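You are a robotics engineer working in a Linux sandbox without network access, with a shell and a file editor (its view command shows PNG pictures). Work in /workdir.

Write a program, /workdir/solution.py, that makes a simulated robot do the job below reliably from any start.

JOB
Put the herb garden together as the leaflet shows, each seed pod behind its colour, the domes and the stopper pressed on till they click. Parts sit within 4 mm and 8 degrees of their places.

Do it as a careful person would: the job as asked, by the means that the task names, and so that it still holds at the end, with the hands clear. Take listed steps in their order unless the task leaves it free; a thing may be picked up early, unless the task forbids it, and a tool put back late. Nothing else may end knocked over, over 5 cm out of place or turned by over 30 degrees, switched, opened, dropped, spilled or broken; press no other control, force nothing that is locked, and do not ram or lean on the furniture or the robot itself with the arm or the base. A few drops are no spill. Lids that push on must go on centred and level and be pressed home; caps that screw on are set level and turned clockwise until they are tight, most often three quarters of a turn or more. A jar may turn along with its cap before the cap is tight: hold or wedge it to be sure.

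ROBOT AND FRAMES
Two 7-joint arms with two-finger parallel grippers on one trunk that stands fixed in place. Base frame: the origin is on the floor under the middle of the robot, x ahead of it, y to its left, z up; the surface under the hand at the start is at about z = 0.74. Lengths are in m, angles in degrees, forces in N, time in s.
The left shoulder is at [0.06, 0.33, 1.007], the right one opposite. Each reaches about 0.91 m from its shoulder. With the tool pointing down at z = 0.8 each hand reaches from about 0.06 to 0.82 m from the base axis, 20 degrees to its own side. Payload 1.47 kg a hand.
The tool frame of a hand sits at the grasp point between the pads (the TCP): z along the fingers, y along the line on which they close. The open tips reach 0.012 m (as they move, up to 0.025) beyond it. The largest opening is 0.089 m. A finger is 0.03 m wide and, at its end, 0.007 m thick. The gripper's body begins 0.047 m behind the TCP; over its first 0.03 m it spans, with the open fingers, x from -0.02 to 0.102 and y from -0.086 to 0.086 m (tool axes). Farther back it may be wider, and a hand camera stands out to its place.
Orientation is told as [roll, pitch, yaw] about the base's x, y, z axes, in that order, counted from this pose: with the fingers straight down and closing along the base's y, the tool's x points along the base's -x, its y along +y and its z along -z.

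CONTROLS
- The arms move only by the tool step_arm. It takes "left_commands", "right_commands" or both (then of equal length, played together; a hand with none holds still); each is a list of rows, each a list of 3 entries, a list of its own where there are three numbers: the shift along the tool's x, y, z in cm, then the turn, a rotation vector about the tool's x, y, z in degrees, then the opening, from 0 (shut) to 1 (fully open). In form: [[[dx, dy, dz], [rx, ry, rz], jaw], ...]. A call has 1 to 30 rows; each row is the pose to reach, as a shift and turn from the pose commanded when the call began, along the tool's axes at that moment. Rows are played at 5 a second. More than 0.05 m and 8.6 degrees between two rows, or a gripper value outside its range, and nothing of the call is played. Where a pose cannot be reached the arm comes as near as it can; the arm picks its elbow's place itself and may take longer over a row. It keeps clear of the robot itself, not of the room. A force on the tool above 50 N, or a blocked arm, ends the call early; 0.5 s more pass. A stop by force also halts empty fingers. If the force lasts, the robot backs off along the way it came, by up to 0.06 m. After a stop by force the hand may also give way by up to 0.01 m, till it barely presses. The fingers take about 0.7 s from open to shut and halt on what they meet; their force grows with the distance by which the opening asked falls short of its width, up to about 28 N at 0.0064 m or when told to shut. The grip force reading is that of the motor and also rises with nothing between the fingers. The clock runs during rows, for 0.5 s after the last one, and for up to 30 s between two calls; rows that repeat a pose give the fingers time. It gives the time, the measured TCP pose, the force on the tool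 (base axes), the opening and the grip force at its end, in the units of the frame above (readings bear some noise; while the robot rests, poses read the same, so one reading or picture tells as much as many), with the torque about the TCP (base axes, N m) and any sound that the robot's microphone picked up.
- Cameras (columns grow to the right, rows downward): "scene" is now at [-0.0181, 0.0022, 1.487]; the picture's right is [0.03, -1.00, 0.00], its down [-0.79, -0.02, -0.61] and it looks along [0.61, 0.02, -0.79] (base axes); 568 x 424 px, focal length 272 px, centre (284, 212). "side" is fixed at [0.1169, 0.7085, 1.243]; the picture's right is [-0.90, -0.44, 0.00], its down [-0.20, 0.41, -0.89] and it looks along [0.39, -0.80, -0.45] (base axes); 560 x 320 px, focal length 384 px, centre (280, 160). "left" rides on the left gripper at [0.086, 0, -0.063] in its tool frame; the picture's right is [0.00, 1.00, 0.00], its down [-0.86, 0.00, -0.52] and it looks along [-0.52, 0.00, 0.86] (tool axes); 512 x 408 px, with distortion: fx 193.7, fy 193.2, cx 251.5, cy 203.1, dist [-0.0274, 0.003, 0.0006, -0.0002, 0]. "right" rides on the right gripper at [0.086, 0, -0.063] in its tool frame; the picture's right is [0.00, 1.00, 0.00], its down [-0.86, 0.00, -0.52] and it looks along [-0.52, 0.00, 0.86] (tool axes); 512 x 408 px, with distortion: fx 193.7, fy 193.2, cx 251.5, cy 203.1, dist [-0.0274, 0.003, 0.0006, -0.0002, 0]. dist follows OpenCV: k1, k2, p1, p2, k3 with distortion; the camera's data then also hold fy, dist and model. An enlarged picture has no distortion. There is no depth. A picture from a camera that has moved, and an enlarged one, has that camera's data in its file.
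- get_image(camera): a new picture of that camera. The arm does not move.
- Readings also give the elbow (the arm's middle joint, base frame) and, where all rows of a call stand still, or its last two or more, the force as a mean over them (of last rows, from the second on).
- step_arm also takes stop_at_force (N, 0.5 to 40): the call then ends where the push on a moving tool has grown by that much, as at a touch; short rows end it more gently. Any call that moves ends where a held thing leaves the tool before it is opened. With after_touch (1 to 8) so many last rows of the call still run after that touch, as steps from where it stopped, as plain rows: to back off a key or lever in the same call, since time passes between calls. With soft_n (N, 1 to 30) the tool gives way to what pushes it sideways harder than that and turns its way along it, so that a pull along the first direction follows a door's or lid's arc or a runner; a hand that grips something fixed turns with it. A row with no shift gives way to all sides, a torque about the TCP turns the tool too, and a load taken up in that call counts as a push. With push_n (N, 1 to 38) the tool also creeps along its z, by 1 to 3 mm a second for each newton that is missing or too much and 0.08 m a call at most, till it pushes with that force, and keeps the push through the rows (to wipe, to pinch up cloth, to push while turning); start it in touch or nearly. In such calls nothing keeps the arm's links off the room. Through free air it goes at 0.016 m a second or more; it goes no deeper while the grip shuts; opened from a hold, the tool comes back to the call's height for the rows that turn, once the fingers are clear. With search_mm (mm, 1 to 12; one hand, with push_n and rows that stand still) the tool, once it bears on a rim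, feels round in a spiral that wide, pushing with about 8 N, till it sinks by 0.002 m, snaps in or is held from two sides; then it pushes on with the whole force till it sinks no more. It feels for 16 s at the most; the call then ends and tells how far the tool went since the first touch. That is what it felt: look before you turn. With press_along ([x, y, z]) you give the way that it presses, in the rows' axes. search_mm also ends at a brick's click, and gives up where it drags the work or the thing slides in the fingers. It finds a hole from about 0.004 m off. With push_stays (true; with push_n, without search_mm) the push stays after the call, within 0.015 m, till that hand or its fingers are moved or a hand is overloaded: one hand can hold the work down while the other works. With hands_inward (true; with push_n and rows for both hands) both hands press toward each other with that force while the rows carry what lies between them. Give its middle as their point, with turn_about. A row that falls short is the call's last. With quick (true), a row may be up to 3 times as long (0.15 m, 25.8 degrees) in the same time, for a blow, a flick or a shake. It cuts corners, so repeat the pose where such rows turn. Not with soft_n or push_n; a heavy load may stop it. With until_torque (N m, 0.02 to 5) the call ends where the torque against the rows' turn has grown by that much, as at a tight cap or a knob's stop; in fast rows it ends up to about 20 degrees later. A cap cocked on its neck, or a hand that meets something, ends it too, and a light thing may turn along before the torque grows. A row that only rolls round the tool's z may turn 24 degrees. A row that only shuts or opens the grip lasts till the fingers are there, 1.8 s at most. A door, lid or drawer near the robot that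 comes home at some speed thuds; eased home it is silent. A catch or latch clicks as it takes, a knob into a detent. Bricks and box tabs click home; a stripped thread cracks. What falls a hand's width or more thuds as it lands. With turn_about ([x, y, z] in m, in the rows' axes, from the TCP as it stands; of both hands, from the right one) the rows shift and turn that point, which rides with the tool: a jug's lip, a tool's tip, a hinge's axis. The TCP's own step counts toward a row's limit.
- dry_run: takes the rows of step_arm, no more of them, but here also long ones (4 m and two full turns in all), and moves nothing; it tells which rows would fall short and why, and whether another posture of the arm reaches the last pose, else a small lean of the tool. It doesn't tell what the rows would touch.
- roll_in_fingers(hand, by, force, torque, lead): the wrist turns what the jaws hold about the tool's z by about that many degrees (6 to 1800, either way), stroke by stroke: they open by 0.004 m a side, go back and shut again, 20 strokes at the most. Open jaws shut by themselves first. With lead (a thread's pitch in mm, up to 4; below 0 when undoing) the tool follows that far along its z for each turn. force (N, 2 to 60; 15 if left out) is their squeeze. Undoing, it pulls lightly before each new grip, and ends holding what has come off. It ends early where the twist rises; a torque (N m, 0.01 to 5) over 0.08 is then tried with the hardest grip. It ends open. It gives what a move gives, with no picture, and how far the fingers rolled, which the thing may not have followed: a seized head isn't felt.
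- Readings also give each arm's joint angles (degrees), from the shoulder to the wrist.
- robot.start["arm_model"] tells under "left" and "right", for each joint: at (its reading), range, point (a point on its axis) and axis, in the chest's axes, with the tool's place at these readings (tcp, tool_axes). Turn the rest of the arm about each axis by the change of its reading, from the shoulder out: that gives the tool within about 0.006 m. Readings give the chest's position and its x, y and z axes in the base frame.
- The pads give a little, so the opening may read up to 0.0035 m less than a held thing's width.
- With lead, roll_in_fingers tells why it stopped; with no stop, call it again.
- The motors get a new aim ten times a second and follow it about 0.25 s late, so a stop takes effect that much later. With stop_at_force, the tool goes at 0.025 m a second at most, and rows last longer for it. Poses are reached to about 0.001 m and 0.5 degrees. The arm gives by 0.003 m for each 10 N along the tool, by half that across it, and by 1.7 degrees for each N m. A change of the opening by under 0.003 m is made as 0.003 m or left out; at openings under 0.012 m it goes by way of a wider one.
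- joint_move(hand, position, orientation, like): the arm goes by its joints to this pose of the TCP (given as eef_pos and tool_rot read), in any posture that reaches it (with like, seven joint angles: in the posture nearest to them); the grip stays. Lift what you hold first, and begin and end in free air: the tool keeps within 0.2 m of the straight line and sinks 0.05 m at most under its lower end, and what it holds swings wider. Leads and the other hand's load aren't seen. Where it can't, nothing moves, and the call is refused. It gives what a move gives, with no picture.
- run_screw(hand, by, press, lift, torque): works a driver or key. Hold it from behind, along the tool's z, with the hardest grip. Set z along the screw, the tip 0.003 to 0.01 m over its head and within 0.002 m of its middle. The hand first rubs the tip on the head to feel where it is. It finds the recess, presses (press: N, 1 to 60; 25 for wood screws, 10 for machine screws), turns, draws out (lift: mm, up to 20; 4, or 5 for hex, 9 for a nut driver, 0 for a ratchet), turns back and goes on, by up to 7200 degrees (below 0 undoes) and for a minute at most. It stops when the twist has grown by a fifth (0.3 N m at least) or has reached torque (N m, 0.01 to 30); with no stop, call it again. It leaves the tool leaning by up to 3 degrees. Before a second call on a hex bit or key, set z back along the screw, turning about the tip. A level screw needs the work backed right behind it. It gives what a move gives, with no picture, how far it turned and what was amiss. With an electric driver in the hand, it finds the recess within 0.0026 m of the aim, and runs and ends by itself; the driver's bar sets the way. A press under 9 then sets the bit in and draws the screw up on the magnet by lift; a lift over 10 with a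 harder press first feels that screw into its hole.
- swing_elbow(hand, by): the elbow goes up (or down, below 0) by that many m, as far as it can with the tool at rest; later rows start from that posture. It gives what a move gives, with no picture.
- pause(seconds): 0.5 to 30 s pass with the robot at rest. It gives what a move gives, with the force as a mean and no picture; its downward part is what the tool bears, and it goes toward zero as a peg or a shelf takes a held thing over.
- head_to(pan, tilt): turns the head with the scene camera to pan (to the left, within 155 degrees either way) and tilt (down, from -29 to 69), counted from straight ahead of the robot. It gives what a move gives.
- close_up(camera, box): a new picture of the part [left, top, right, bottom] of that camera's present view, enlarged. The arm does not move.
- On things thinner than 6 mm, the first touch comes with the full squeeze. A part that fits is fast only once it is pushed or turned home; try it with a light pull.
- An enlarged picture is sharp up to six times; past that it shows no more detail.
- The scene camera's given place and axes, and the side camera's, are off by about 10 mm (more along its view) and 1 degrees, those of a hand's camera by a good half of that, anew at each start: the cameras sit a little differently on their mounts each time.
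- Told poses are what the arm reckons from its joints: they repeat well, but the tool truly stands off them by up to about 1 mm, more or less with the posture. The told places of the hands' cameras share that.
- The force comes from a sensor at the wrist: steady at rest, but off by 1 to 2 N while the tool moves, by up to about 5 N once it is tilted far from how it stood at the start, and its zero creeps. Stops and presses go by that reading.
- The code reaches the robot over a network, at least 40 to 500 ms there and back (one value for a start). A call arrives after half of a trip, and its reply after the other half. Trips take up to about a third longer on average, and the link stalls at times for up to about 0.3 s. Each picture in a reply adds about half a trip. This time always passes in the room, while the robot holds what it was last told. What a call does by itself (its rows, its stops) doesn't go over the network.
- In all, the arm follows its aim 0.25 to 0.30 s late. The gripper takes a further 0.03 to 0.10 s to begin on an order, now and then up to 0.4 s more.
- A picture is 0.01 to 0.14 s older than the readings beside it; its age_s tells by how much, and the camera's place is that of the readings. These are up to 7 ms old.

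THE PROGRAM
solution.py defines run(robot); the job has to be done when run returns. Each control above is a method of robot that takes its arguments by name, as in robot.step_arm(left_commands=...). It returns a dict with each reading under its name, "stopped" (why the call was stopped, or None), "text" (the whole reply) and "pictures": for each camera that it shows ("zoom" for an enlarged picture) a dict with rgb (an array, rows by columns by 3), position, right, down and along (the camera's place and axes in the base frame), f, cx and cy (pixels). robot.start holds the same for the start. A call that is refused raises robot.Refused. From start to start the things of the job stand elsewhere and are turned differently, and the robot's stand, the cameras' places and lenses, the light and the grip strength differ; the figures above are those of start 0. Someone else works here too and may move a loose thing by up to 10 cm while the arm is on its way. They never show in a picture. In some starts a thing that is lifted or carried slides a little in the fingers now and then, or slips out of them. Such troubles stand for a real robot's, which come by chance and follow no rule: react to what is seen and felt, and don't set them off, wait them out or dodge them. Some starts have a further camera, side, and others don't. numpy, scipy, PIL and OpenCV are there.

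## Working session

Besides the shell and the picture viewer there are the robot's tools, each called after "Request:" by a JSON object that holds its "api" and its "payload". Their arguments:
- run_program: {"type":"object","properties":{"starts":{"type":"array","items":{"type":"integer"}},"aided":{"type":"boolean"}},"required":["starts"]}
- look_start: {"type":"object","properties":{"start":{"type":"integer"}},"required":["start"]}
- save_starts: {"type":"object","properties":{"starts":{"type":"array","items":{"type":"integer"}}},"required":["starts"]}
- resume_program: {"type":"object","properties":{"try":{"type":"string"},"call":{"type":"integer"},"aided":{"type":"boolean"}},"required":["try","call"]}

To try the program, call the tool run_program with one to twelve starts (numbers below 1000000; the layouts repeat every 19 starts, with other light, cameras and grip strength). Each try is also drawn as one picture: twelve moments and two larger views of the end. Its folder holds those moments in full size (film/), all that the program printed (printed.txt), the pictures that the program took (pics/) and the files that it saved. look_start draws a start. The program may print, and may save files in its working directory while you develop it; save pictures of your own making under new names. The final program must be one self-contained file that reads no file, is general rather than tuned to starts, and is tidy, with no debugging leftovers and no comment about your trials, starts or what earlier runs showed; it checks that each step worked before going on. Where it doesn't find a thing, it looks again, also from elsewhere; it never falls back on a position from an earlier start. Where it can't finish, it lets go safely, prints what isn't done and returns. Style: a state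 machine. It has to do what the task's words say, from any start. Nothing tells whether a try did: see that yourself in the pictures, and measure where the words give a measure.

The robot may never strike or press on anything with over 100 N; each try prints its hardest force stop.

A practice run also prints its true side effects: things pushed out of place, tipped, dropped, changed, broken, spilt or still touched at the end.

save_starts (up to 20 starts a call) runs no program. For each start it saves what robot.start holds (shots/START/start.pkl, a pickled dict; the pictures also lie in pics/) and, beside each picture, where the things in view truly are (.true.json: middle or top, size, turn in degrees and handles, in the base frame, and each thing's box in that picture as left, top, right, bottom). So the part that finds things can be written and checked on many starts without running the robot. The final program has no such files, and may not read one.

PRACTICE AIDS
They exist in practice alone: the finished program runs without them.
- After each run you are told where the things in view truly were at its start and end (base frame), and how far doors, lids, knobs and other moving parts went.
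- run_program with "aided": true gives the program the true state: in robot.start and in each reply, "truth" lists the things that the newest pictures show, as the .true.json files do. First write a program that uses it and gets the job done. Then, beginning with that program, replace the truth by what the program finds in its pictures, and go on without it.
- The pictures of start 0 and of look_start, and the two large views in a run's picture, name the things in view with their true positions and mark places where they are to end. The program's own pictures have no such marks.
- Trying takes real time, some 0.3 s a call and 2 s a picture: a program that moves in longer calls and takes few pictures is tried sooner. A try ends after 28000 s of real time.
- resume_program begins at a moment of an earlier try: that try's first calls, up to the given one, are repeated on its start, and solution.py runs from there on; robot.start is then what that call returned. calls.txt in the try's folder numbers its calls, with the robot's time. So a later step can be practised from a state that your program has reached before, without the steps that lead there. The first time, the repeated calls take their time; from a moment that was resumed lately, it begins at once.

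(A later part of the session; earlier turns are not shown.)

```bash
cd /workdir/dev; cat p3b_find.py p4_hand.py
```

```text
# ----------------------------------------------------------------------------------------------
# Finding things
# ----------------------------------------------------------------------------------------------


WOOD = (0, 0, -0.2), (0.12, 0.12, 1.0)
TRAY = (0.04, 0.14, -0.7), (0.12, 0.14, 1.2)


def tint(image):
    """Log ratios of red and of blue to green, and log brightness; light only adds to these."""
    red, green, blue = np.moveaxis(np.log(image + 4), -1, 0)
    return np.stack([red - green, blue - green, (red + green + blue) / 3], -1)


def wood_tint(views):
    """The tint of the table top, which is most of what is warm and bright in views of the table."""
    tints = np.concatenate([tint(view.image[::4, ::4]).reshape(-1, 3) for view in views])
    warm = tints[tints[:, 1] < -0.15]
    return np.median(warm[warm[:, 2] > np.median(warm[:, 2])], 0)


def likeness(view, colour, tolerance):
    """How well each pixel of a view matches a colour, from 0 to 1."""
    off = (tint(view.image) - view.hand.wood - colour) / tolerance
    return 1 / (1 + (0.7 * (off ** 2).sum(-1)) ** 2)


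def covered(view, things, margin):
    """The pixels of a view that things or the hand's own fingers cover."""
    mask = np.zeros(view.size[::-1], np.uint8)
    for shape, place in [(finger_shape(view.opening), view.tool)] + [(t.shape, t.pose) for t in things]:
        for triangle in view.project(apply(place, shape.triangles)).round().astype(np.int32):
            cv2.fillConvexPoly(mask, triangle, 1)
    return cv2.dilate(mask, np.ones((2 * margin + 1,) * 2)) > 0


def sample(view, layer, points):
    """The values of a picture's layer where points show; NaN outside the picture."""
    pixels = view.project(points)
    column, row = np.moveaxis(np.clip(pixels.round(), 0, view.size - 1).astype(int), -1, 0)
    return np.where(view.contains(pixels, 0)[..., None], layer[row, column], np.nan)


def best_sample(views, layers, points):
    """The highest value that any view's layer has where points show; NaN where none shows them."""
    return np.fmax.reduce([sample(view, layer[..., None], points)[..., 0] for view, layer in zip(views, layers)])


def bareness(view):
    """How well each pixel matches the table's wood or the trays."""
    return np.maximum(likeness(view, *WOOD), likeness(view, *TRAY))


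def patch_score(views, layers, rest, spots):
    """How well views show a thing's colour on it and bare ground beside it, for rows of (x, y, z, yaw)."""
    cos, sin = np.cos(np.radians(spots[:, 3:])), np.sin(np.radians(spots[:, 3:]))
    x, y, z = np.concatenate([rest.inside, *rest.beside]).T
    points = np.stack([cos * x - sin * y, sin * x + cos * y, z + 0 * cos], -1) + spots[:, None, :3]
    total, weight = 0, 0
    for view, layer in zip(views, layers):
        inside, low, high = np.split(sample(view, layer, points), [len(rest.inside), -len(rest.beside[1])], 1)
        seen = np.isfinite(inside[..., 0]).mean(1)
        beside = np.nan_to_num(np.fmax(low[..., 1], high[..., 1]), nan=0.6).mean(1)
        total, weight = total + np.nan_to_num(inside[..., 0]).mean(1) * beside * seen ** 2, weight + seen ** 3
    return total / np.maximum(weight, 1)


def proposals(views, layers, rest, floor, count):
    """The likeliest distinct places of a thing that rests in a given way, with their scores."""
    random = np.random.default_rng(0)
    step = np.array([1, 1, 0, 0]) * (2 * MM + rest.radius / 12) + [0, 0, 0, 8 * rest.turns]
    seeds = np.concatenate([view.cast(np.argwhere(layer[..., 0] > 0.3)[:, ::-1], floor + rest.height / 2)
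                            for view, layer in zip(views, layers)])
    seeds = np.unique((seeds[:, :2] / step[0] / 2).round(), axis=0) * step[0] * 2
    yaws = np.arange(0, 360, 12) if rest.turns else [0]
    spots = np.array([(x, y, floor, yaw) for x, y in seeds for yaw in yaws]).reshape(-1, 4)
    scores = np.concatenate([patch_score(views, layers, rest, part) for part in np.array_split(spots, 20)])
    found = []
    while len(found) < count and len(spots) and scores.max() > 0.15:
        best = first = spots[scores.argmax()]
        for shrink in (1, 1, 0.7, 0.5, 0.3, 0.2):
            trials = np.vstack([best, best + shrink * step * random.normal(size=(200, 4))])
            trial_scores = patch_score(views, layers, rest, trials)
            best = trials[trial_scores.argmax()]
        found.append((trial_scores.max(), flat_pose(*best) @ rest.pose))
        for spot in (first, best):
            near = length(spots[:, :2] - spot[:2]) < 0.015 + 0.6 * rest.radius
            scores[near & (np.abs(wrap(spots[:, 3] - spot[3])) < 60)] = 0
    return found


def colour_layers(views, kind, known):
    """For each view: where it shows the kind's colour, and where bare ground, leaving out known things."""
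    layers = []
    for view in views:
        colour = likeness(view, kind.colour, kind.tolerance)
        layers.append(np.dstack([colour, np.clip(bareness(view) - colour, 0, 1)]))
        layers[-1][covered(view, known, 2)] = np.nan
    return layers


def showing(views, point, margin=20):
    return [view for view in views if view.contains(view.project(point), margin)]


def detect(views, kind, known, count, floor=TRAY_FLOOR, unsure=1.5, least=0.14):
    """Up to `count` things of a kind, besides the known things, that rest within about `unsure` mm of a height."""
    layers = colour_layers(views, kind, known)
    rated = []
    for rank, rest in enumerate(kind.rests):
        for score, guess in proposals(views, layers, rest, floor, count + 3):
            middle = apply(guess, kind.shape.middle)
            if score > 0.25:
                slack = 3 + 30 * rest.radius
                fit = Fit(showing(views, middle, 0), kind.shape, guess, (slack, slack, unsure, 0, 0, 3 * rest.turns),
                          pose(middle), known)
                rated.append((score * fit.quality * (0.8 if rank else 1), Thing(kind, fit.pose)))
    found = []
    for rating, thing in sorted(rated, key=lambda entry: -entry[0]):
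        if rating > least and all(length(thing.middle - other.middle) > 0.03 for other in found):
            found.append(thing)
    return found[:count]


def still_there(views, thing, others):
    """Whether the views that show a thing's place show the thing."""
    seeing, kind = showing(views, thing.middle), thing.kind
    if not seeing:
        return True
    skin = apply(thing.pose @ inverse(kind.rests[0].pose), kind.rests[0].inside)
    colour = [sample(view, likeness(view, kind.colour, kind.tolerance)[..., None], skin) for view in seeing]
    fit = Fit(seeing, thing.shape, thing.pose, (1.5, 1.5, 1, 0, 0, 0.7), pose(thing.middle), others)
    return np.nanmean(colour) > 0.35 and fit.quality > 0.25


def read_labels(views, deck):
    """The herbs whose colours the deck's labels show, hole by hole."""
    labels = MM * np.array([lattice((x - 22, y - 5, DECK_TOP), (x + 22, y + 5, DECK_TOP), 3) for x, y in LABELS])
    tints = np.nanmedian([sample(view, tint(view.image), apply(deck.pose, labels)) for view in views], (0, 2))
    hues = np.array([KINDS[herb].colour[:2] for herb in HERBS])
    _, order = optimize.linear_sum_assignment(np.nan_to_num(tints[:, :2]) @ hues.T, maximize=True)
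    return [HERBS[index] for index in order]


def solve_mount(fits):
    """How a camera truly sits on its mount, from fits of one level thing seen from several sides.

    Returns the mount's correction, the thing's pose and the typical gap (mm) between shape and pictures.
    """
    place = fits[0].guess

    def gaps(values):
        mount, placed = nudge(np.eye(4), values[:6]), nudge(place, values[6:]) @ place
        rows = [values / (15, 15, 15, 2, 2, 2, 30, 30, 0.01, 0.02, 0.02, 5)]
        for view, points, normals, _, found, clearness in (match for fit in fits for match in fit.matches):
            pixels = view.pixels(apply(inverse(view.told @ mount) @ placed, points))
            rows.append(((pixels - found) * normals).sum(1) * clearness / view.scale(place[:3, 3]) / MM)
        return np.concatenate(rows)

    best = optimize.least_squares(gaps, np.zeros(12), loss="soft_l1")
    return nudge(np.eye(4), best.x[:6]), nudge(place, best.x[6:]) @ place, float(np.sqrt(np.mean(best.fun ** 2)))


# ----------------------------------------------------------------------------------------------
# The hands
# ----------------------------------------------------------------------------------------------


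class Setback(Exception):
    """A step did not work out."""


class Hand:
    """One arm with its gripper and camera."""

    FLIP = np.diag([-1.0, 1.0, -1.0])

    def __init__(self, robot, side):
        self.robot, self.side, start = robot, side, robot.start
        self.sign = 1 if side == "left" else -1
        self.arm = Kinematics(start["arm_model"][side], pose(start["chest position"], np.array(start["chest axes"]).T))
        self.jaw, self.held_width, self.clicked = FULL_OPENING, 0.0, False
        self.read(start)
        picture = start["pictures"][side]
        self.lens = inverse(self.pose) @ camera_pose(picture)
        self.focal, self.centre = picture["f"], np.array([picture["cx"], picture["cy"]])
        self.size = np.array(picture["rgb"].shape[1::-1])
        self.mount, self.wood, self.calibrated = np.eye(4), None, False

    @property
    def height(self):
        return self.pose[2, 3]

    def read(self, reply, asked=None):
        """Takes in a reply.  Moves count from `goal`: the pose asked for if it was reached, else the one read."""
        angles = Rotation.from_euler("xyz", reply[self.side + "_tool_rot"], degrees=True)
        self.pose = pose(reply[self.side + "_eef_pos"], angles.as_matrix() @ self.FLIP)
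        self.joints = np.array(reply[self.side + "_joint angles"])
        self.force = np.array(reply[self.side + "_force"])
        self.opening = reply[self.side + "_grip_width"]
        self.stopped = reply.get("stopped")
        reached = asked is not None and not self.stopped and length(asked[:3, 3] - self.pose[:3, 3]) < 2.5 * MM
        self.goal = asked if reached and length(turn_vector(asked[:3, :3].T @ self.pose[:3, :3])) < 1 else self.pose
        self.clicked |= any(word in str(reply.get("heard")) for word in ("snap", "click"))
        if self.opening < self.held_width - 5 * MM:
            self.held_width = 0.0
            raise Setback("the part slipped out of the fingers")

    def move(self, target=None, jaw=None, step=0.04, rest=1, **options):
        """Goes straight to a pose, in rows no longer than `step`, and rests there for some rows."""
        target = self.goal if target is None else target
        self.jaw = self.jaw if jaw is None else min(jaw, FULL_OPENING)
        way = inverse(self.goal) @ target
        shift, twist = way[:3, 3], turn_vector(way[:3, :3])
        count = max(1, math.ceil(length(shift) / step), math.ceil(length(twist) / 8))
        shares = np.minimum(np.arange(1, count + rest + 1) / count, 1)[:30]
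        rows = [[(100 * share * shift).tolist(), (share * twist).tolist(), self.jaw / FULL_OPENING] for share in shares]
        self.read(self.robot.step_arm(**{self.side + "_commands": rows}, **options), None if options else target)
        if self.stopped and not options:
            raise Setback(f"the {self.side} hand was stopped: {self.stopped}")
        if count > 30 and not self.stopped:
            self.move(target, None, step, rest, **options)

    def lower(self, height, force=3.0):
        """Goes gently straight down toward a height; tells whether it met something on the way."""
        self.move(raised(self.goal, height - self.goal[2, 3]), step=4 * MM, stop_at_force=force)
        return bool(self.stopped)

    def press(self, force, idle, **options):
        """Presses straight down on what it touches, then eases off; `idle` is the force read in free air."""
        down = (self.pose[:3, :3].T @ -UP).tolist()
        self.move(rest=9, push_n=float(np.clip(force + idle[2], 1, 38)), press_along=down, **options)
        self.move(rest=7, push_n=float(max(1, 1 + idle[2])), press_along=down)

    def swing(self, target, joints, splits=3):
        """Goes to a pose by the joints, into the posture nearest to the given one, if need be in stages."""
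        angles = Rotation.from_matrix(target[:3, :3] @ self.FLIP).as_euler("xyz", degrees=True)
        try:
            reply = self.robot.joint_move(hand=self.side, position=target[:3, 3].tolist(),
                                          orientation=angles.tolist(), like=joints.tolist())
        except self.robot.Refused:
            if not splits:
                return self.move(target)
            halfway = (self.joints + joints) / 2
            self.swing(self.arm.forward(halfway[None])[0][0], halfway, splits - 1)
            return self.swing(target, joints, splits - 1)
        self.read(reply, target)
        if self.stopped:
            raise Setback(f"the {self.side} hand was stopped: {self.stopped}")

    def picture(self, box):
        reply = self.robot.close_up(camera=self.side, box=[int(round(edge)) for edge in box])
        return View(reply["pictures"]["zoom"], self)

    def look(self, point, radius):
        """An enlarged picture of what lies round a point."""
        seen = apply(inverse(self.pose @ self.lens @ self.mount), point)
        depth = max(seen[2], 0.03)
        half = np.clip(2 * self.focal * radius / depth / self.size[1], 1 / 6, 1) * self.size / 2
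        middle = np.clip(self.centre + self.focal * seen[:2] / depth, half, self.size - half)
        return self.picture([*(middle - half), *(middle + half)])
```

```bash
cd /workdir/dev; cat p5_plan.py p5b_scene.py tracer.py rp.py e18.py mk.sh
```

```text
# ----------------------------------------------------------------------------------------------
# Room to move
# ----------------------------------------------------------------------------------------------


@functools.lru_cache(maxsize=64)
def hand_points(opening):
    """Points all over the fingers, the gripper, its camera and the wrist, in the tool's frame."""
    boxes = [((x - a / 2, y - b / 2, z), (x + a / 2, y + b / 2, z + c), 4 + b / 4)
             for x, y, z, a, b, c in finger_boxes(opening)]
    boxes += [((-20, -55, -80), (102, 55, -47), 11), ((-40, -55, -170), (55, 55, -77), 16),
              ((-65, -65, -300), (65, 65, -170), 30)]
    return MM * np.concatenate([lattice(*box) for box in boxes])


class Terrain:
    """The heights of all that stands on the table, as they are and widened by several margins."""

    CELL, CORNER, SIZE = 2 * MM, np.array([0.0, -0.9]), (560, 900)
    PLOT = 4    # cells to the side of a plot, the unit of coarser maps
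    MARGINS = (2, 4, 8, 16, 28)
    COSTS = np.array([np.inf, 1.0, 0.5, 0.2, 0.05, 0.0])

    def __init__(self, fixtures, things):
        heights = np.full(self.SIZE, TABLE, np.float32)
        triangles = np.concatenate([np.zeros((0, 3, 3))] + [apply(t.pose, t.shape.triangles) for t in things])
        for triangle in triangles[np.argsort(triangles[..., 2].max(1))]:
            cv2.fillConvexPoly(heights, self.cells(triangle)[:, ::-1].astype(np.int32), triangle[:, 2].max())
        self.heights = np.maximum(heights, fixtures)
        self.widened = [cv2.dilate(self.heights, disc(round(margin * MM / self.CELL))) for margin in self.MARGINS]

    @classmethod
    def cells(cls, points):
        return np.clip(((points[..., :2] - cls.CORNER) / cls.CELL).round(), 0, np.subtract(cls.SIZE, 1)).astype(int)

    @classmethod
    def plots(cls, height):
        """The middles of all plots, at a height."""
        index = np.dstack(np.indices(np.floor_divide(cls.SIZE, cls.PLOT)))
        return np.insert((index + 0.5) * cls.PLOT * cls.CELL + cls.CORNER, 2, height, -1)

    def headroom(self, points, margin=None):
        """How far each set of points (last but one axis) stays above the terrain."""
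        heights = self.heights if margin is None else self.widened[self.MARGINS.index(margin)]
        return (points[..., 2] - heights[tuple(np.moveaxis(self.cells(points), -1, 0))]).min(-1)

    def crowding(self, points):
        """A cost for each set of points that grows as they come nearer to anything."""
        return self.COSTS[sum(self.headroom(points, margin) > 0.5 * MM for margin in self.MARGINS)]


def map_fixtures(views, things):
    """Heights of the large things on the table that are no parts of the kit.

    They stand where no view shows the ground, and reach up as far as no view sees past them.
    """
    layers = [np.where(covered(view, things, 5), np.nan, bareness(view)) for view in views]
    bare = best_sample(views, layers, Terrain.plots(TABLE))
    standing = ndimage.binary_opening(ndimage.binary_closing(bare < 0.3), np.ones((5, 5)))
    heights = np.zeros(standing.shape, np.float32)
    for z in TABLE + np.arange(0, 0.28, 0.02):
        standing &= ~ndimage.binary_opening(best_sample(views, layers, Terrain.plots(z)) > 0.3)
        heights[standing] = z + 0.02
    return np.kron(heights, np.ones((Terrain.PLOT,) * 2, np.float32))


def map_floors(views, things):
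    """For each plot, the height of the open table or open tray that the views show there; else NaN."""
    masks = [covered(view, things, 2) for view in views]
    wood, tray = (best_sample(views, [np.where(mask, np.nan, likeness(view, *ground)) for view, mask in zip(views, masks)],
                              Terrain.plots(TABLE)) for ground in (WOOD, TRAY))
    open_ = [ndimage.binary_erosion(ndimage.median_filter((one > 0.4) & (one > other), 3), np.ones((5, 5)))
             for one, other in ((wood, tray), (tray, wood))]
    return np.select(open_, (TABLE, TRAY_FLOOR), np.nan)


def spread_out(points, poses):
    """Points of a tool's frame as they stand for each of many poses."""
    return points @ poses[:, :3, :3].transpose(0, 2, 1) + poses[:, None, :3, 3]


def tool_costs(hand, tools, opening, terrain, lift, least_room=-0.15):
    """How awkward it is to come down on each of many tool poses from `lift` above; infinite if it can't be done."""
    costs, joints = np.full(len(tools), np.inf), np.zeros((len(tools), 7))
    index = np.flatnonzero((tools[:, 2, 2] < -0.4) & (np.abs(tools[:, 2, 1]) < 0.2)
                           & (length(tools[:, :2, 3] - hand.arm.shoulder[:2]) < 0.9))
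    if len(index):
        costs[index] = terrain.crowding(spread_out(hand_points(opening), tools[index]))
        index = index[np.isfinite(costs[index])]
    if len(index):
        found, room = hand.arm.inverse(np.concatenate([tools[index], [raised(tool, lift) for tool in tools[index]]]))
        room = np.minimum(*np.split(room, 2))
        joints[index] = found[:len(index)]
        costs[index] += np.where(room > least_room, 1.2 * (1 - room) ** 2, np.inf)
    return costs, joints


def route(hand, target, terrain, load):
    """The lowest clear way to a pose: a pose to rise to, then poses with their joints to swing to."""
    points = np.concatenate([hand_points(round(hand.opening, 3))[::3], load[::max(1, len(load) // 150)]])
    lifts = np.arange(0, 0.34, 0.02)

    def lifted(tool):
        lowest = apply(tool, points)[:, 2].min()
        return np.array([raised(tool, max(0, TABLE + LOOSE_HEIGHT + lift - lowest)) for lift in lifts])

    halfway = (hand.pose[:3, 3] + target[:3, 3]) / 2
    inward = 0.12 * unit((hand.arm.shoulder - halfway) * (1, 1, 0))
    starts, ends = lifted(hand.pose), lifted(target)
    first, last = (starts, *hand.arm.inverse(starts, hand.joints)), (ends, *hand.arm.inverse(ends))
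    here = starts[:, 2, 3] < hand.height + 1 * MM
    first[1][here], first[2][here] = hand.joints, 1
    ways = [[first, last]]
    for place in (hand.pose[:3, 3], halfway + inward):
        between = lifted(pose(place, target[:3, :3]))
        ways.append([first, (between, *hand.arm.inverse(between)), last])
    for _, level, way in sorted((level + 3 * index, level, index) for level in range(len(lifts)) for index in range(3)):
        stops = [(poses[level], joints[level], room[level]) for poses, joints, room in ways[way]]
        if min(room for _, _, room in stops) > -0.3:
            path = np.concatenate([np.linspace(a[1], b[1], 30) for a, b in zip(stops, stops[1:])])
            if terrain.headroom(spread_out(points, hand.arm.forward(path)[0]), 16).min() > 0.015:
                return stops[0][0], [stop[:2] for stop in stops[1:]]
    raise Setback("there is no clear way for the " + hand.side + " hand")


# ----------------------------------------------------------------------------------------------
# What is known of the table
# ----------------------------------------------------------------------------------------------


class Scene:
    """The garden as far as it is built, the loose parts, and the heights of everything else."""

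    def __init__(self):
        self.seats = leaflet(HERBS)
        self.built, self.loose = {}, []
        self.fixtures, self.floors = np.full(Terrain.SIZE, TABLE + 0.15, np.float32), None
        self.random = np.random.default_rng(0)
        self.extent = np.zeros((0, 2))     # points that are known to lie over the table

    def things(self, *without):
        return [thing for thing in [*self.built.values(), *self.loose] if thing not in without]

    def terrain(self, *without):
        return Terrain(self.fixtures, self.things(*without))

    def open_seats(self):
        return [seat for seat in self.seats if seat.name not in self.built]

    def seat_places(self, seat):
        """The poses in which a part sits rightly in a seat."""
        places = self.built["tank"].pose @ seat.pose @ seat.kind.likes
        return places[places[:, 2, 2] > 0.9]

    def spare_places(self, kind, rest, count):
        """Poses in which a part may be put aside on open ground, mostly where both hands reach well."""
        spots = Terrain.plots(0)[np.isfinite(self.floors)]
        spots = spots[spatial.Delaunay(self.extent).find_simplex(spots[:, :2]) >= 0].repeat(4, 0)
        footprint, places = np.concatenate([rest.inside, rest.beside[0]]), []
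        for x, y, _ in spots[np.argsort(length(spots) + self.random.uniform(0, 1, len(spots)) ** 0.3)]:
            yaw = self.random.uniform(0, 360)
            floors = self.floors[tuple((Terrain.cells(apply(flat_pose(x, y, 0, yaw), footprint)) // Terrain.PLOT).T)]
            if np.ptp(floors) == 0 and len(places) < count:
                places.append(flat_pose(x, y, floors[0], yaw) @ rest.pose)
        return places

    def move_garden(self, motion):
        """Moves all that is built along the table, as far as a motion does."""
        tank = self.built["tank"].pose
        moved = motion @ tank
        motion = flat_pose(*moved[:2, 3], TABLE, bearing(moved[:3, 0])) @ inverse(tank)
        for thing in self.built.values():
            thing.pose = motion @ thing.pose

    def find_garden(self, views):
        """Makes sure of where the garden stands, by its deck once that is on and else by its tank."""
        name = "deck" if "deck" in self.built else "tank"
        base = self.built.get(name)
        if base and still_there(views, base, self.things(base)):
            return
        found = detect(views, KINDS[name], self.loose, 1, base.pose[2, 3] if base else TABLE, 0)
        if not found:
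            raise Setback(f"the {name} is not in sight")
        if base:
            self.move_garden(found[0].pose @ inverse(base.pose))
        else:
            self.built[name] = found[0]

    def take_stock(self, views):
        """Finds the garden and all the loose parts that are not where they were last seen."""
        self.loose = [thing for thing in self.loose if still_there(views, thing, self.things(thing))]
        self.find_garden(views)
        for kind in KINDS.values():
            count = sum(seat.kind is kind for seat in self.open_seats())
            count -= sum(thing.kind is kind for thing in self.loose)
            for thing in detect(views, kind, self.things(), count) if count else []:
                self.loose.append(thing)
                if kind.name == "deck":
                    self.seats = leaflet(read_labels(views, thing))
        self.fixtures, self.floors = map_fixtures(views, self.things()), map_floors(views, self.things())
        self.extent = np.concatenate([self.extent] + [apply(t.pose, t.shape.corners[::7])[:, :2] for t in self.things()])




# ======== development trace (not part of the program) ========
import os, time, pickle
np.set_printoptions(precision=2, suppress=True, linewidth=200)
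_T = dict(truth={}, n=0, state='', t=0, all=None, fits=[], scenes={})
_print = print; _log = open('log.txt', 'w')
def print(*a):
    _print(*a, file=_log, flush=True)
    if not str(a[0]).startswith(('  ', '[')): _print(f'[{_T["n"]}]', *a)
def _truth(lst):
    out = []
    for t in lst:
        n = t['name']; x, y, z = t['centre']
        if 'tray' in n or 'leaf' in n: continue
        out.append((n, np.array(t['centre']), t['yaw'], t['tilt'], t['foot_top_z']))
    return out
class _Rb:
    def __init__(s, r): s._r = r; s.start = r.start; s.Refused = r.Refused
    def __getattr__(s, k):
        f = getattr(s._r, k)
        def g(**kw):
            try: r = f(**kw)
            except s.Refused as e: print('refused', k, str(e)[:80]); raise
            _T['n'] += 1; _T['t'] = r.get('time_s', _T['t']); _T['last'] = r
            if r.get('heard') or (r.get('stopped') and 'stop_at_force' not in kw): print('    call' if r.get('heard') == 'snap' else 'call', _T['n'], k, 'heard', r.get('heard'), 'stopped', r.get('stopped'))
            if k == 'close_up': _T['truth'] = r.get('truth') or []
            return r
        return g
def _wrap_state(name):
    f = getattr(Gardener, name)
    def g(self):
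        _T['state'] = name; _T['g'] = self
        if name in ('choose', 'recover', 'survey', 'finish', 'press', 'put_aside'): print(f'[{_T["n"]} {_T["t"]:.0f}s cpu{time.process_time():.0f}] {name}')
        if name == 'choose': _T['scenes'][_T['n']] = dict(built={k: (t.kind.name, t.pose) for k, t in self.scene.built.items()}, loose=[(t.kind.name, t.pose) for t in self.scene.loose],
            floors=self.scene.floors, extent=self.scene.extent, setbacks=self.setbacks, fixtures=self.scene.fixtures[::4, ::4].copy(), hand=self.hand.side, picks=list(self.picks))
        r = f(self)
        if name == 'choose' and r.name == 'APPROACH':
            T = self.thing.pose @ self.grip.tool
            print('  ==', self.seat.name, self.hand.side, 'at', self.thing.middle * 1000, 'heading %.0f lean %.0f' % (bearing(np.cross(UP, T[:3, 1])), math.degrees(math.asin(T[2, 0]))))
        if name == 'grasp': print('    call', _T['n'], 'width %.1f' % (self.hand.opening * 1000))
        if name == 'carry': T = self.aim; print('    call', _T['n'], 'place heading %.0f lean %.0f' % (bearing(np.cross(UP, T[:3, 1])), math.degrees(math.asin(T[2, 0]))), self.hand.joints.round())
        return r
    setattr(Gardener, name, g)
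for _s in State:
    if _s.name != 'DONE': _wrap_state(_s.name.lower())
_fit = Fit.__init__
def _fit2(self, views, shape, guess, spread, frame=None, others=(), **kw):
    _fit(self, views, shape, guess, spread, frame, others, **kw)
    import sys
    if sys._getframe(1).f_code.co_name == 'detect' or not views: return
    name = [k for k, v in globals().items() if v is shape and k.isupper()][0]
    print(f'    {_T["n"]} {_T["state"]:8s} {name:7s} q{self.quality:.2f} n{self.count} d{self.change}')
    v = views[-1]; fn = f'f{_T["n"]:03d}_{_T["state"]}.jpg'
    im = cv2.imread(fn) if os.path.exists(fn) else np.clip(v.image, 0, 255).astype('u1')[..., ::-1].copy()
    for u, w in v.edge_points(shape, self.pose, others, 150)[1]: cv2.circle(im, (int(u * 16), int(w * 16)), 12, (0, 0, 255), -1, cv2.LINE_AA, 4)
    cv2.imwrite(fn, im, [cv2.IMWRITE_JPEG_QUALITY, 92])
    _T['fits'].append(dict(n=_T['n'], state=_T['state'], name=name, views=[u.n for u in views], guess=guess, spread=spread, frame=frame, pose=self.pose, q=self.quality,
                           others=[(o.kind.name, o.pose) for o in others]))
Fit.__init__ = _fit2
_view = View.__init__
_T['views'] = {}
def _view2(self, picture, hand):
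    _view(self, picture, hand); self.n = _T['n']
    _T['views'][self.n] = dict({k: v for k, v in picture.items() if k != 'rgb'}, T=hand.pose, w=hand.opening, side=hand.side, state=_T['state'], truth=_T['truth'])
View.__init__ = _view2
_lower = Hand.lower
def _lower2(self, height, *a, **kw):
    r = _lower(self, height, *a, **kw); print(f'    {_T["n"]} {_T["state"]:8s} lower {r} -> {(self.height - height) * 1000:.1f} F{self.force}'); return r
Hand.lower = _lower2
_press = Hand.press
def _press2(self, force, idle, **kw):
    p = self.pose[:3, 3]; r = _press(self, force, idle, **kw); print(f'    {_T["n"]} {_T["state"]:8s} press {force} idle{idle} moved{(self.pose[:3, 3] - p) * 1000} F{self.force}'); return r
Hand.press = _press2
_stock = Scene.take_stock
def _stock2(self, *a, **kw):
    r = _stock(self, *a, **kw); print('    stock', *[f'{t.kind.name}{(t.middle * 1000).round().astype(int)}t{math.degrees(math.acos(min(1, t.pose[2, 2]))):.0f}' for t in self.things() if t in self.loose or t.kind.name == 'tank'], [s.kind.name for s in self.seats[5:8]]); return r
Scene.take_stock = _stock2
_sm = solve_mount
def solve_mount(fits):
    M, P, gap = _sm(fits); print('    mount', M[:3, 3] * 1000, turn_vector(M[:3, :3]), 'gap %.2f' % gap); return M, P, gap
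_run = run
def run(robot):
    try: _run(_Rb(robot))
    finally:
        g = _T.get('g')
        pickle.dump(dict(fits=_T['fits'], scenes=_T['scenes'], views=_T['views'], hands={h.side: (h.mount, h.wood, h.lens) for h in g.hands}), open('trace.pkl', 'wb'))
from data import *
import glob,json
MOUNTS=pickle.load(open('/workdir/dev/M.pkl','rb'))
class Run:
    def __init__(s,name):
        s.dir=sorted(glob.glob(f'/workdir/runs/{name}*'))[0]; s.t=pickle.load(open(s.dir+'/trace.pkl','rb')); s.cache={}
        s.files=sorted(glob.glob(s.dir+'/pics/*_zoom.png'),key=lambda f:int(f.split('/')[-1].split('_')[0])); s.ns=sorted(s.t['views'])
    def view(s,n):
        if n not in s.cache:
            d=dict(s.t['views'][n]); d['rgb']=cv2.imread(s.files[s.ns.index(n)])[...,::-1]
            m,w,l=s.t['hands'][d['side']]; m=MOUNTS.get((s.dir.split('/')[-1],d['side']),m); h=FakeHand(d['T'],d['w'],m); h.wood=w; h.lens=l; h.side=d['side']
            v=View(d,h); v.n=n; v.truth=d['truth']; s.cache[n]=v
        return s.cache[n]
    def fits(s,state=None,name=None): return [f for f in s.t['fits'] if state in (None,f['state']) and name in (None,f['name'])]
    def refit(s,f,**kw):
        a=dict(views=[s.view(n) for n in f['views']],shape=globals()[f['name']],guess=f['guess'],spread=f['spread'],frame=f['frame'],others=[Thing(KINDS[k],T) for k,T in f['others']]); a.update(kw)
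        return Fit(**a)
# post insertions: last align fit of each try vs truth, and what the touch found
from rp import *
import re
np.set_printoptions(precision=1,suppress=True,linewidth=200)
for name in sys.argv[1:]:
    R=Run(name); log=open(R.dir+'/log.txt').read().split('\n'); print(name)
    F=R.t['fits']
    for i,l in enumerate(log):
        m=re.match(r'\s+(\d+) insert\s+lower',l)
        if not m or 'align' not in log[i-1] or 'TANK' not in log[i-1] or 'POST' not in log[i-2]: continue
        n=int(log[i-1].split()[0]); fs=[f for f in F if f['n']==n]; p=fs[0] if fs[0]['q']*1.1>=fs[1]['q'] else fs[1]; t=fs[2]
        V=R.t['views'][n]; T=V['T']; ah=unit(T[:3,0]*(1,1,0)); A=np.array([ah,np.cross(UP,ah),UP])
        tr={x['name']:x for x in V['truth']}; tp=tr.get('lamp post'); tt=tr.get('herb garden tank')
        sock=apply(flat_pose(*tt['centre'],tt['yaw']),(0,0.073-0.0145,0.035)) if tt else np.zeros(3)
        ep=A@(apply(p['pose'],POST.middle)-tp['centre'])*1000; es=A@(apply(t['pose'],(0,0.073,0.07))-sock)*1000
        seq=[]
        for k in log[i:i+14]:
            if 'insert' not in k: break
            seq.append('%.1f'%(float(k.split('->')[1].split()[0])-7) if 'lower' in k else 'p'+k.split('moved')[1].split(']')[0].replace(' ',',').replace(',,',',').replace('[,','[')+']')
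        print(' ',n,'lean %.0f'%math.degrees(math.asin(T[2,0])),'post err',ep,'tilt',tp['tilt'],'T' if p is fs[1] else '','sock err',es,'q%.2f %.2f'%(p['q'],t['q']),*seq)
#!/bin/bash
cd /workdir/dev
cat p1_geom.py kin.py p2_shape.py p2b_parts.py p2c_kinds.py p3_vision.py p3b_find.py p4_hand.py p5_plan.py p5b_scene.py p6_machine.py > core.py
cat core.py dbg.py > lib1.py
cat core.py tracer.py > ../solution.py
```

```bash
cd /workdir/dev; python e18.py 026_start14 026_start25 026_start27 026_start31 026_start32 026_start34 025_start7 025_start14 2>&1 | cut -c1-260
```

```text
026_start14
  376 lean -51 post err [ 0.6 -0.8  3.9] tilt 1  sock err [-0.9 -0.3 -0.9] q0.79 0.86 44.7 p[0.5,-0.8,-0.1]
  390 lean -52 post err [-5.4 -1.1 -1.6] tilt 1  sock err [-0.6 -0.  -1. ] q0.76 0.51 36.2 p[0.2,-0.4,-16.,] 20.1 p[-0.3,0.3,-1.5] 18.5 p[0.8,0.,-0.4]
  408 lean -51 post err [-5.5 -0.9 -0.5] tilt 2  sock err [-0.  -0.5 -1. ] q0.74 0.47 21.8 p[-0.1,-0.1,-0.6]
  422 lean -53 post err [-4.7  0.4  1.7] tilt 3  sock err [-0.7 -0.3 -1. ] q0.80 0.53 39.6 p[-0.1,,0.4,-13.,] 26.2 p[-0.1,0.2,-2.,] 23.6 p[-0.9,-0.2,-1.9] 21.3 p[-0.5,0.2,-2.6] 17.9 p[-0.2,-0.1,-2.4] 15.4 p[-0.9,-0.1,-8.1] 6.5 p[-0.2,0.4,-2.9]
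  459 lean -55 post err [-5.   0.2  1.8] tilt 3  sock err [-1.   0.3 -1. ] q0.78 0.53 40.5 p[0.2,,0.4,-14.5] 25.8 p[-0.2,-0.3,-0.8]
  477 lean -55 post err [-5.7 -0.8 -1.5] tilt 1  sock err [-0.1 -0.1 -1.1] q0.80 0.55 28.9 p[0.2,-0.1,-8.8] 19.6 p[-0.1,-0.6,-0.8]
  492 lean -55 post err [-5.8 -0.7 -2.3] tilt 2  sock err [-0.6 -0.3 -0.8] q0.77 0.48 36.0 p[0.3,,0.,-12.3] 23.3 p[0.1,0.2,-0.7]
  509 lean -54 post err [-5.3 -0.9 -1.7] tilt 2  sock err [-0.6 -1.2 -1.1] q0.80 0.52 30.9 p[0.4,-0.1,-12.4] 17.6 p[0.,,0.,-8.1] 7.7 p[-0.2,0.,-6.5]
026_start25
  393 lean -54 post err [-1.1  0.4 -0.9] tilt 1  sock err [-1.7  0.8 -0.1] q0.79 0.76 -0.8
026_start27
  369 lean -60 post err [ 1.1 -0.3  3.5] tilt 3 T sock err [ 1.  -0.3 -0.5] q0.83 0.65 43.7 p[-0.2,-0.3,-0.1]
  383 lean -62 post err [-3.3 -0.4  2.8] tilt 4  sock err [ 1.5 -0.  -0.6] q0.77 0.65 42.8 p[-0.3,-0.6,0.1]
  399 lean -64 post err [-7.4 -1.   1.7] tilt 7  sock err [ 1.4  0.1 -0.7] q0.71 0.57 41.8 p[0.2,-0.4,-0.1]
  414 lean -66 post err [-10.1  -1.2   3. ] tilt 9  sock err [ 1.8  0.  -0.5] q0.65 0.64 42.0 p[-0.4,-0.2,-0.4]
  428 lean -68 post err [-12.7  -0.3  -2.5] tilt 11  sock err [ 1.5 -0.1 -0.6] q0.61 0.58 35.6 p[-0.7,-0.5,0.,]
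  496 lean -44 post err [-0.8  0.8 -0.4] tilt 1  sock err [-3.4  0.1 -0.4] q0.84 0.74 5.5 p[0.,,0.3,-4.8]
026_start31
  390 lean -53 post err [-0.2 -1.5 -1.2] tilt 2  sock err [-3.  -1.6 -0.9] q0.83 0.87 23.5 p[1.5,-0.7,-7.2] 12.3 p[0.3,-0.1,-10.,]
026_start32
  368 lean -62 post err [ 0.9 -0.5  2.5] tilt 1  sock err [ 0.9 -0.3 -0.6] q0.86 0.60 43.3 p[-0.2,0.1,-0.1]
  380 lean -64 post err [-2.8 -1.   2.7] tilt 4  sock err [ 2.7 -0.3 -0.3] q0.74 0.59 41.1 p[0.1,-0.6,-11.4] 29.6 p[-0.2,0.5,-0.4]
  399 lean -64 post err [-3.3 -1.3  2.1] tilt 3  sock err [ 1.1 -0.3 -0.6] q0.80 0.64 39.3 p[0.3,0.,-8.4] 29.6 p[0.1,0.,-0.3]
  414 lean -64 post err [-3.5 -1.3  1. ] tilt 3  sock err [ 2.3 -0.7 -0.5] q0.78 0.56 27.7 p[-0.1,-0.1,-0.5]
  430 lean -66 post err [-3.3 -1.   2.9] tilt 4  sock err [ 0.8 -0.7 -0.7] q0.73 0.73 43.2 p[-0.4,-0.2,-0.6]
  443 lean -68 post err [-7.6  0.2  1.8] tilt 6  sock err [ 3.  -0.8 -0. ] q0.67 0.62 40.0 p[-0.6,0.7,-6.4] 33.6 p[-0.1,0.4,0.,]
  516 lean -61 post err [ 1.1 -1.1  2.9] tilt 1  sock err [ 2.4 -1.1 -0.8] q0.85 0.54 41.4 p[0.2,,1.1,-22.9] 11.8 p[0.1,-0.1,-8.1] 3.7 p[0.1,0.1,0.,]
  536 lean -62 post err [ 0.4 -0.5  3.3] tilt 1  sock err [ 1.3 -1.2 -0.5] q0.85 0.60 40.8 p[-0.4,-0.1,-24.9] 14.9 p[0.9,-0.1,-4.4] 8.6 p[-0.2,-0.2,-4.9] 3.7 p[-0.3,0.2,-0.1]
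  559 lean -63 post err [ 0.9 -0.8  3. ] tilt 1  sock err [ 0.1 -1.  -0.7] q0.78 0.75 41.7 p[-0.3,,0.4,-20.7] 3.6 p[-0.4,0.6,-0.1]
026_start34
  396 lean -45 post err [ 0.9 -0.2  2.8] tilt 0  sock err [-3.5 -0.7 -1.3] q0.88 0.90 42.2 p[0.1,-0.7,-23.1] 19.0 p[-0.5,-0.2,-15.1] 3.9 p[1.,-0.4,-0.2]
  418 lean -47 post err [1.2 0.1 3.8] tilt 1  sock err [-3.3 -0.6 -1.1] q0.86 0.86 44.5 p[1.2,-0.8,-0.4]
  432 lean -50 post err [-1.9  0.1  3.8] tilt 3  sock err [-3.4 -0.6 -0.8] q0.83 0.87 44.1 p[-0.3,-1.,-0.2]
  446 lean -50 post err [-8.3  0.9 -1.7] tilt 3  sock err [-3.1 -0.7 -0.7] q0.86 0.81 27.1 p[-0.8,-0.7,-0.2]
  458 lean -50 post err [-8.4  0.2 -2. ] tilt 3  sock err [-2.9 -0.4 -1. ] q0.82 0.83 28.7 p[0.2,-0.9,-1.,]
  472 lean -50 post err [-8.4  0.2 -1.5] tilt 3  sock err [-3.  -1.5 -0.9] q0.86 0.79 36.7 p[0.3,0.1,-8.6] 28.0 p[0.,,0.1,-0.3]
  489 lean -50 post err [-7.5  0.5 -1.2] tilt 3  sock err [-3.7  0.  -1.1] q0.85 0.87 29.2 p[-0.1,-0.5,-0.2]
  505 lean -50 post err [-7.8  0.2 -0.1] tilt 4  sock err [-3.6 -0.5 -1. ] q0.80 0.86 38.9 p[0.5,-0.5,-11.,] 27.8 p[0.3,0.5,-0.2]
  575 lean -45 post err [0.7 0.  1.6] tilt 0  sock err [-3.1  0.3 -0.9] q0.82 0.87 40.8 p[-0.2,-0.3,-22.8] 5.7 p[0.,-0.5,-2.9]
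025_start7
  360 lean -45 post err [-0.1 -0.3  0. ] tilt 0  sock err [ 1.7 -0.1 -0.8] q0.83 0.45 0.6
025_start14
  381 lean -60 post err [-5.4 -1.  -3.4] tilt 0  sock err [-0.1 -0.6 -0.8] q0.82 0.69 37.8 p[0.1,-0.1,-0.1]
```

```bash
cd /workdir/runs; grep -n "== post" -A14 026_start20/log.txt | head -60 | cut -c1-220; echo; head -80 026_start30/log.txt | cut -c1-400 | tail -50
```

```text
338:  == post left at [ 541.57 -296.    756.03] heading 5 lean 50
339-refused joint_move it found no way there; nothing moved
340-    379 approach POST    q0.50 n149 d[-6.9  -2.92  0.   -0.    0.    0.03]
341-    379 approach POST    q0.51 n149 d[-2.75 -2.59 -2.46  0.22  2.76 -0.13]
342-    381 grasp    lower True -> 10.8 F[ 0.   0.4 -0.9]
343-post: the fingers met something on their way down
344-[381 597s cpu69] recover
345-[383 601s cpu69] survey
346-    397 survey   LAMP    q0.64 n287 d[ 0.04 -0.22  0.08  0.    0.   -0.03]
347-    397 survey   POST    q0.64 n120 d[ 0.8   1.39  0.18  0.    0.   -0.05]
348-    397 survey   DECK    q0.68 n612 d[-0.71  1.64  1.42 -0.    0.   -1.1 ]
349-    stock tank[508 151 775]t0 lamp[ 563 -202  762]t0 post[ 535 -299  756]t90 ['basil', 'chive', 'thyme']
350-[397 620s cpu70] choose
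351:  == post right at [ 534.67 -298.92  756.03] heading 5 lean 45
352-    400 approach POST    q0.51 n157 d[3.13 0.54 0.   0.   0.   0.  ]
353-    400 approach POST    q0.54 n168 d[ 1.16 -0.01  1.3  -2.4  -1.8   0.03]
354-    402 grasp    lower True -> 11.2 F[-0.5 -0.6  1. ]
355-post: the fingers met something on their way down
356-[402 630s cpu71] recover
357-[404 632s cpu71] survey
358-    430 survey   LAMP    q0.65 n541 d[-0.4  -0.12  0.71  0.    0.    0.03]
359-    430 survey   POST    q0.72 n214 d[ 3.2   2.53  2.56  0.    0.   -0.01]
360-    430 survey   DECK    q0.69 n619 d[-0.83  1.72  1.23  0.    0.   -1.04]
361-    stock tank[508 151 775]t0 lamp[ 563 -202  762]t0 post[ 538 -298  756]t90 ['basil', 'chive', 'thyme']
362-[430 666s cpu74] choose
363:  == post left at [ 537.8  -298.38  756.03] heading 5 lean 45
364-    433 approach POST    q0.54 n153 d[-2.97  4.87  0.    0.    0.   -0.02]
365-    433 approach POST    q0.51 n153 d[-1.05 -1.42 -0.32  0.2   1.41 -0.07]
366-    435 grasp    lower True -> 10.3 F[ 0.1  0.6 -1.3]
367-post: the fingers met something on their way down
368-[435 679s cpu74] recover
369-[437 682s cpu74] survey
370-    463 survey   LAMP    q0.64 n540 d[-0.37 -0.15  0.5   0.    0.    0.02]
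371-    463 survey   POST    q0.68 n206 d[ 1.02 -1.78  2.76  0.    0.   -0.47]
372-    463 survey   DECK    q0.68 n617 d[-0.86  1.65  1.24  0.    0.   -1.06]
373-    stock tank[508 151 775]t0 lamp[ 563 -202  762]t0 post[ 535 -294  756]t90 ['basil', 'chive', 'thyme']
374-[463 717s cpu77] choose
375:  == post left at [ 534.83 -293.51  756.03] heading 5 lean 45
376-    468 approach POST    q0.55 n153 d[ 0.6  -5.03  0.    0.    0.   -0.43]
377-    468 approach POST    q0.55 n155 d[ 0.49 -4.79  0.9   0.97  0.62 -0.47]
378-    470 grasp    lower True -> 10.6 F[-0.2  0.5 -0.2]
379-post: the fingers met something on their way down
380-[470 732s cpu78] recover
381-[472 736s cpu78] survey
382-    510 survey   LAMP    q0.61 n745 d[-0.38  0.03  0.45  0.    0.   -0.01]
383-    510 survey   POST    q0.45 n402 d[ 0.15  2.2   0.2   0.    0.   -0.14]
384-    510 survey   DECK    q0.64 n1055 d[-0.91  1.71  1.53  0.    0.   -1.08]
385-    stock tank[508 151 775]t0 lamp[ 563 -202  762]t0 post[ 535 -299  756]t90 ['basil', 'chive', 'thyme']
386-[510 790s cpu82] choose
387:  == post left at [ 535.43 -298.54  756.03] heading 5 lean 45
388-    515 approach POST    q0.51 n154 d[ 0.66 -0.59  0.    0.   -0.   -0.1 ]
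389-    515 approach POST    q0.51 n154 d[ 0.15 -0.6   0.23  0.19 -0.4  -0.08]
390-    517 grasp    lower True -> 10.6 F[ 0.2  0.6 -0.3]
391-post: the fingers met something on their way down
392-[517 806s cpu83] recover
393-[519 810s cpu83] survey
394-    557 survey   LAMP    q0.62 n741 d[-0.51 -0.1   0.54  0.    0.   -0.06]
395-    557 survey   POST    q0.42 n405 d[ 3.04  3.36  0.64  0.    0.   -0.46]
396-    557 survey   DECK    q0.62 n1169 d[-0.88  1.83  1.36  0.    0.   -1.08]
397-    stock tank[508 151 775]t0 lamp[ 563 -202  762]t0 post[ 536 -299  756]t90 ['basil', 'chive', 'thyme']

    49 calibrate LAMP    q0.92 n237 d[12.54 -3.52 -0.23  0.13  0.25 -0.61]
    mount [-1.04 -4.26 -5.83] [0.13 0.1  0.44] gap 0.56
    49 calibrate LAMP    q0.79 n99 d[ 0.52  1.43 -2.05 -0.01  0.02  0.14]
    49 calibrate LAMP    q0.80 n95 d[ 0.53 -1.97 -2.59  0.01  0.01  0.13]
    49 calibrate LAMP    q0.84 n253 d[-0.06  0.22 -0.42  0.   -0.11  0.02]
    49 calibrate LAMP    q0.89 n247 d[ 0.59  0.02 -0.22 -0.08  0.05  0.06]
    49 calibrate LAMP    q0.91 n222 d[-0.1  -0.03  0.08  0.09 -0.04  0.  ]
    49 calibrate LAMP    q0.93 n249 d[-0.4  -0.39 -0.76  0.04 -0.08  0.05]
    49 calibrate LAMP    q0.91 n234 d[-0.09  0.18  0.29  0.18  0.1  -0.06]
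    mount [-1.07 -4.22 -5.84] [0.14 0.11 0.44] gap 0.57
    49 calibrate LAMP    q0.75 n100 d[ 0.02  0.74 -0.31 -0.01  0.02  0.04]
    49 calibrate LAMP    q0.70 n96 d[ 0.01 -0.73 -0.3  -0.    0.02  0.06]
    49 calibrate LAMP    q0.84 n254 d[-0.05  0.19 -0.37  0.   -0.08  0.01]
    49 calibrate LAMP    q0.89 n247 d[ 0.57  0.01 -0.21 -0.04  0.03  0.05]
    49 calibrate LAMP    q0.90 n222 d[-0.08 -0.03  0.1   0.04 -0.03  0.  ]
    49 calibrate LAMP    q0.93 n249 d[-0.38 -0.37 -0.68  0.01 -0.05  0.03]
    49 calibrate LAMP    q0.91 n235 d[-0.08  0.18  0.23  0.09  0.05 -0.06]
    mount [-1.11 -4.21 -5.85] [0.14 0.12 0.44] gap 0.57
[49 90s cpu9] survey
    stock tank[526  65 775]t0 deck[510 291 760]t0 lamp[ 558 -297  762]t0 post[ 528 -388  753]t90 filter[618 428 771]t0 basket[543 425 766]t0 basket[467 423 767]t0 basket[391 421 766]t0 basil[ 407 -306  772]t0 chive[ 405 -181  773]t0 thyme[ 406 -243  772]t0 stopper[ 476 -334  755]t0 dome[ 463 -181  761]t0 dome[ 572 -178  761]t0 dome[ 650 -177  761]t0 ['basil', 'chive', 'thyme']
[63 115s cpu35] choose
  == filter left at [618.19 427.83 770.72] heading -15 lean 0
    66 approach FILTER  q0.61 n226 d[-0.46 -0.1  -0.86  0.    0.   -0.  ]
    66 approach FILTER  q0.67 n224 d[-1.92  0.26 -1.51  0.51  2.12  0.  ]
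    66 approach FILTER  q0.60 n135 d[-0.59 -0.06 -0.95  0.    0.    0.  ]
    68 grasp    lower False -> 0.2 F[0.3 0.1 0.4]
    69 grasp    FILTER  q0.21 n210 d[-4.77 -3.72  1.59  0.    0.    0.  ]
    69 grasp    FILTER  q0.23 n210 d[-2.83 -4.24  4.31  1.44 -0.95  0.  ]
    69 grasp    FILTER  q0.18 n133 d[-4.37 -3.78  1.34  0.    0.    0.  ]
filter: the part is not where it was
[69 153s cpu36] recover
[71 157s cpu36] survey
    85 survey   DECK    q0.84 n478 d[-0.12 -0.1   0.52  0.    0.   -0.  ]
    85 survey   LAMP    q0.67 n194 d[-0.1  -0.01 -0.04  0.    0.   -0.05]
    85 survey   POST    q0.76 n116 d[ 0.36 -0.18 -0.11  0.    0.    0.02]
    85 survey   BASKET  q0.54 n140 d[-0.11 -0.15  0.19  0.    0.    0.  ]
    85 survey   BASKET  q0.52 n134 d[-0.12 -0.15  0.31  0.    0.    0.01]
    85 survey   BASKET  q0.52 n138 d[-0.03 -0.28  0.34 -0.    0.    0.  ]
    85 survey   POD     q0.79 n93 d[-0.19 -0.05 -0.11  0.    0.    0.  ]
    85 survey   POD     q0.62 n140 d[-0.03  0.04 -0.19  0.    0.   -0.  ]
    85 survey   POD     q0.73 n94 d[ 0.02 -0.03 -0.03  0.    0.   -0.01]
    85 survey   STOPPER q0.64 n56 d[ 0.    0.01 -0.03 -0.    0.   -0.  ]
    85 survey   DOME    q0.46 n235 d[-0.1  -0.04 -0.23  0.   -0.   -0.  ]
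    85 survey   DOME    q0.46 n235 d[-0.11  0.13 -0.32  0.    0.    0.01]
    85 survey   DOME    q0.43 n235 d[ 0.04  0.13 -0.17  0.    0.   -0.  ]
    85 survey   TANK    q0.42 n612 d[ 0.01 -0.04  0.75 -0.    0.   -0.06]
    stock tank[526  65 775]t0 deck[510 291 760]t0 lamp[ 558 -297  762]t0 post[ 528 -388  753]t90 basket[543 425 766]t0 basket[467 423 767]t0 basket[391 421 766]t0 basil[ 407 -306  772]t0 chive[ 405 -181  773]t0 thyme[ 406 -243  772]t0 stopper[ 476 -334  755]t0 dome[ 463 -181  761]t0 dome[ 572 -178  761]t0 dome[ 650 -177  761]t0 filter[593 460 771]t0 ['basil', 'chive', 'thyme']
[85 180s cpu40] choose
  == filter left at [593.09 460.42 770.72] heading -105 lean -10
    91 approach FILTER  q0.65 n225 d[ 0.13  0.62 -0.37  0.    0.    0.  ]
```

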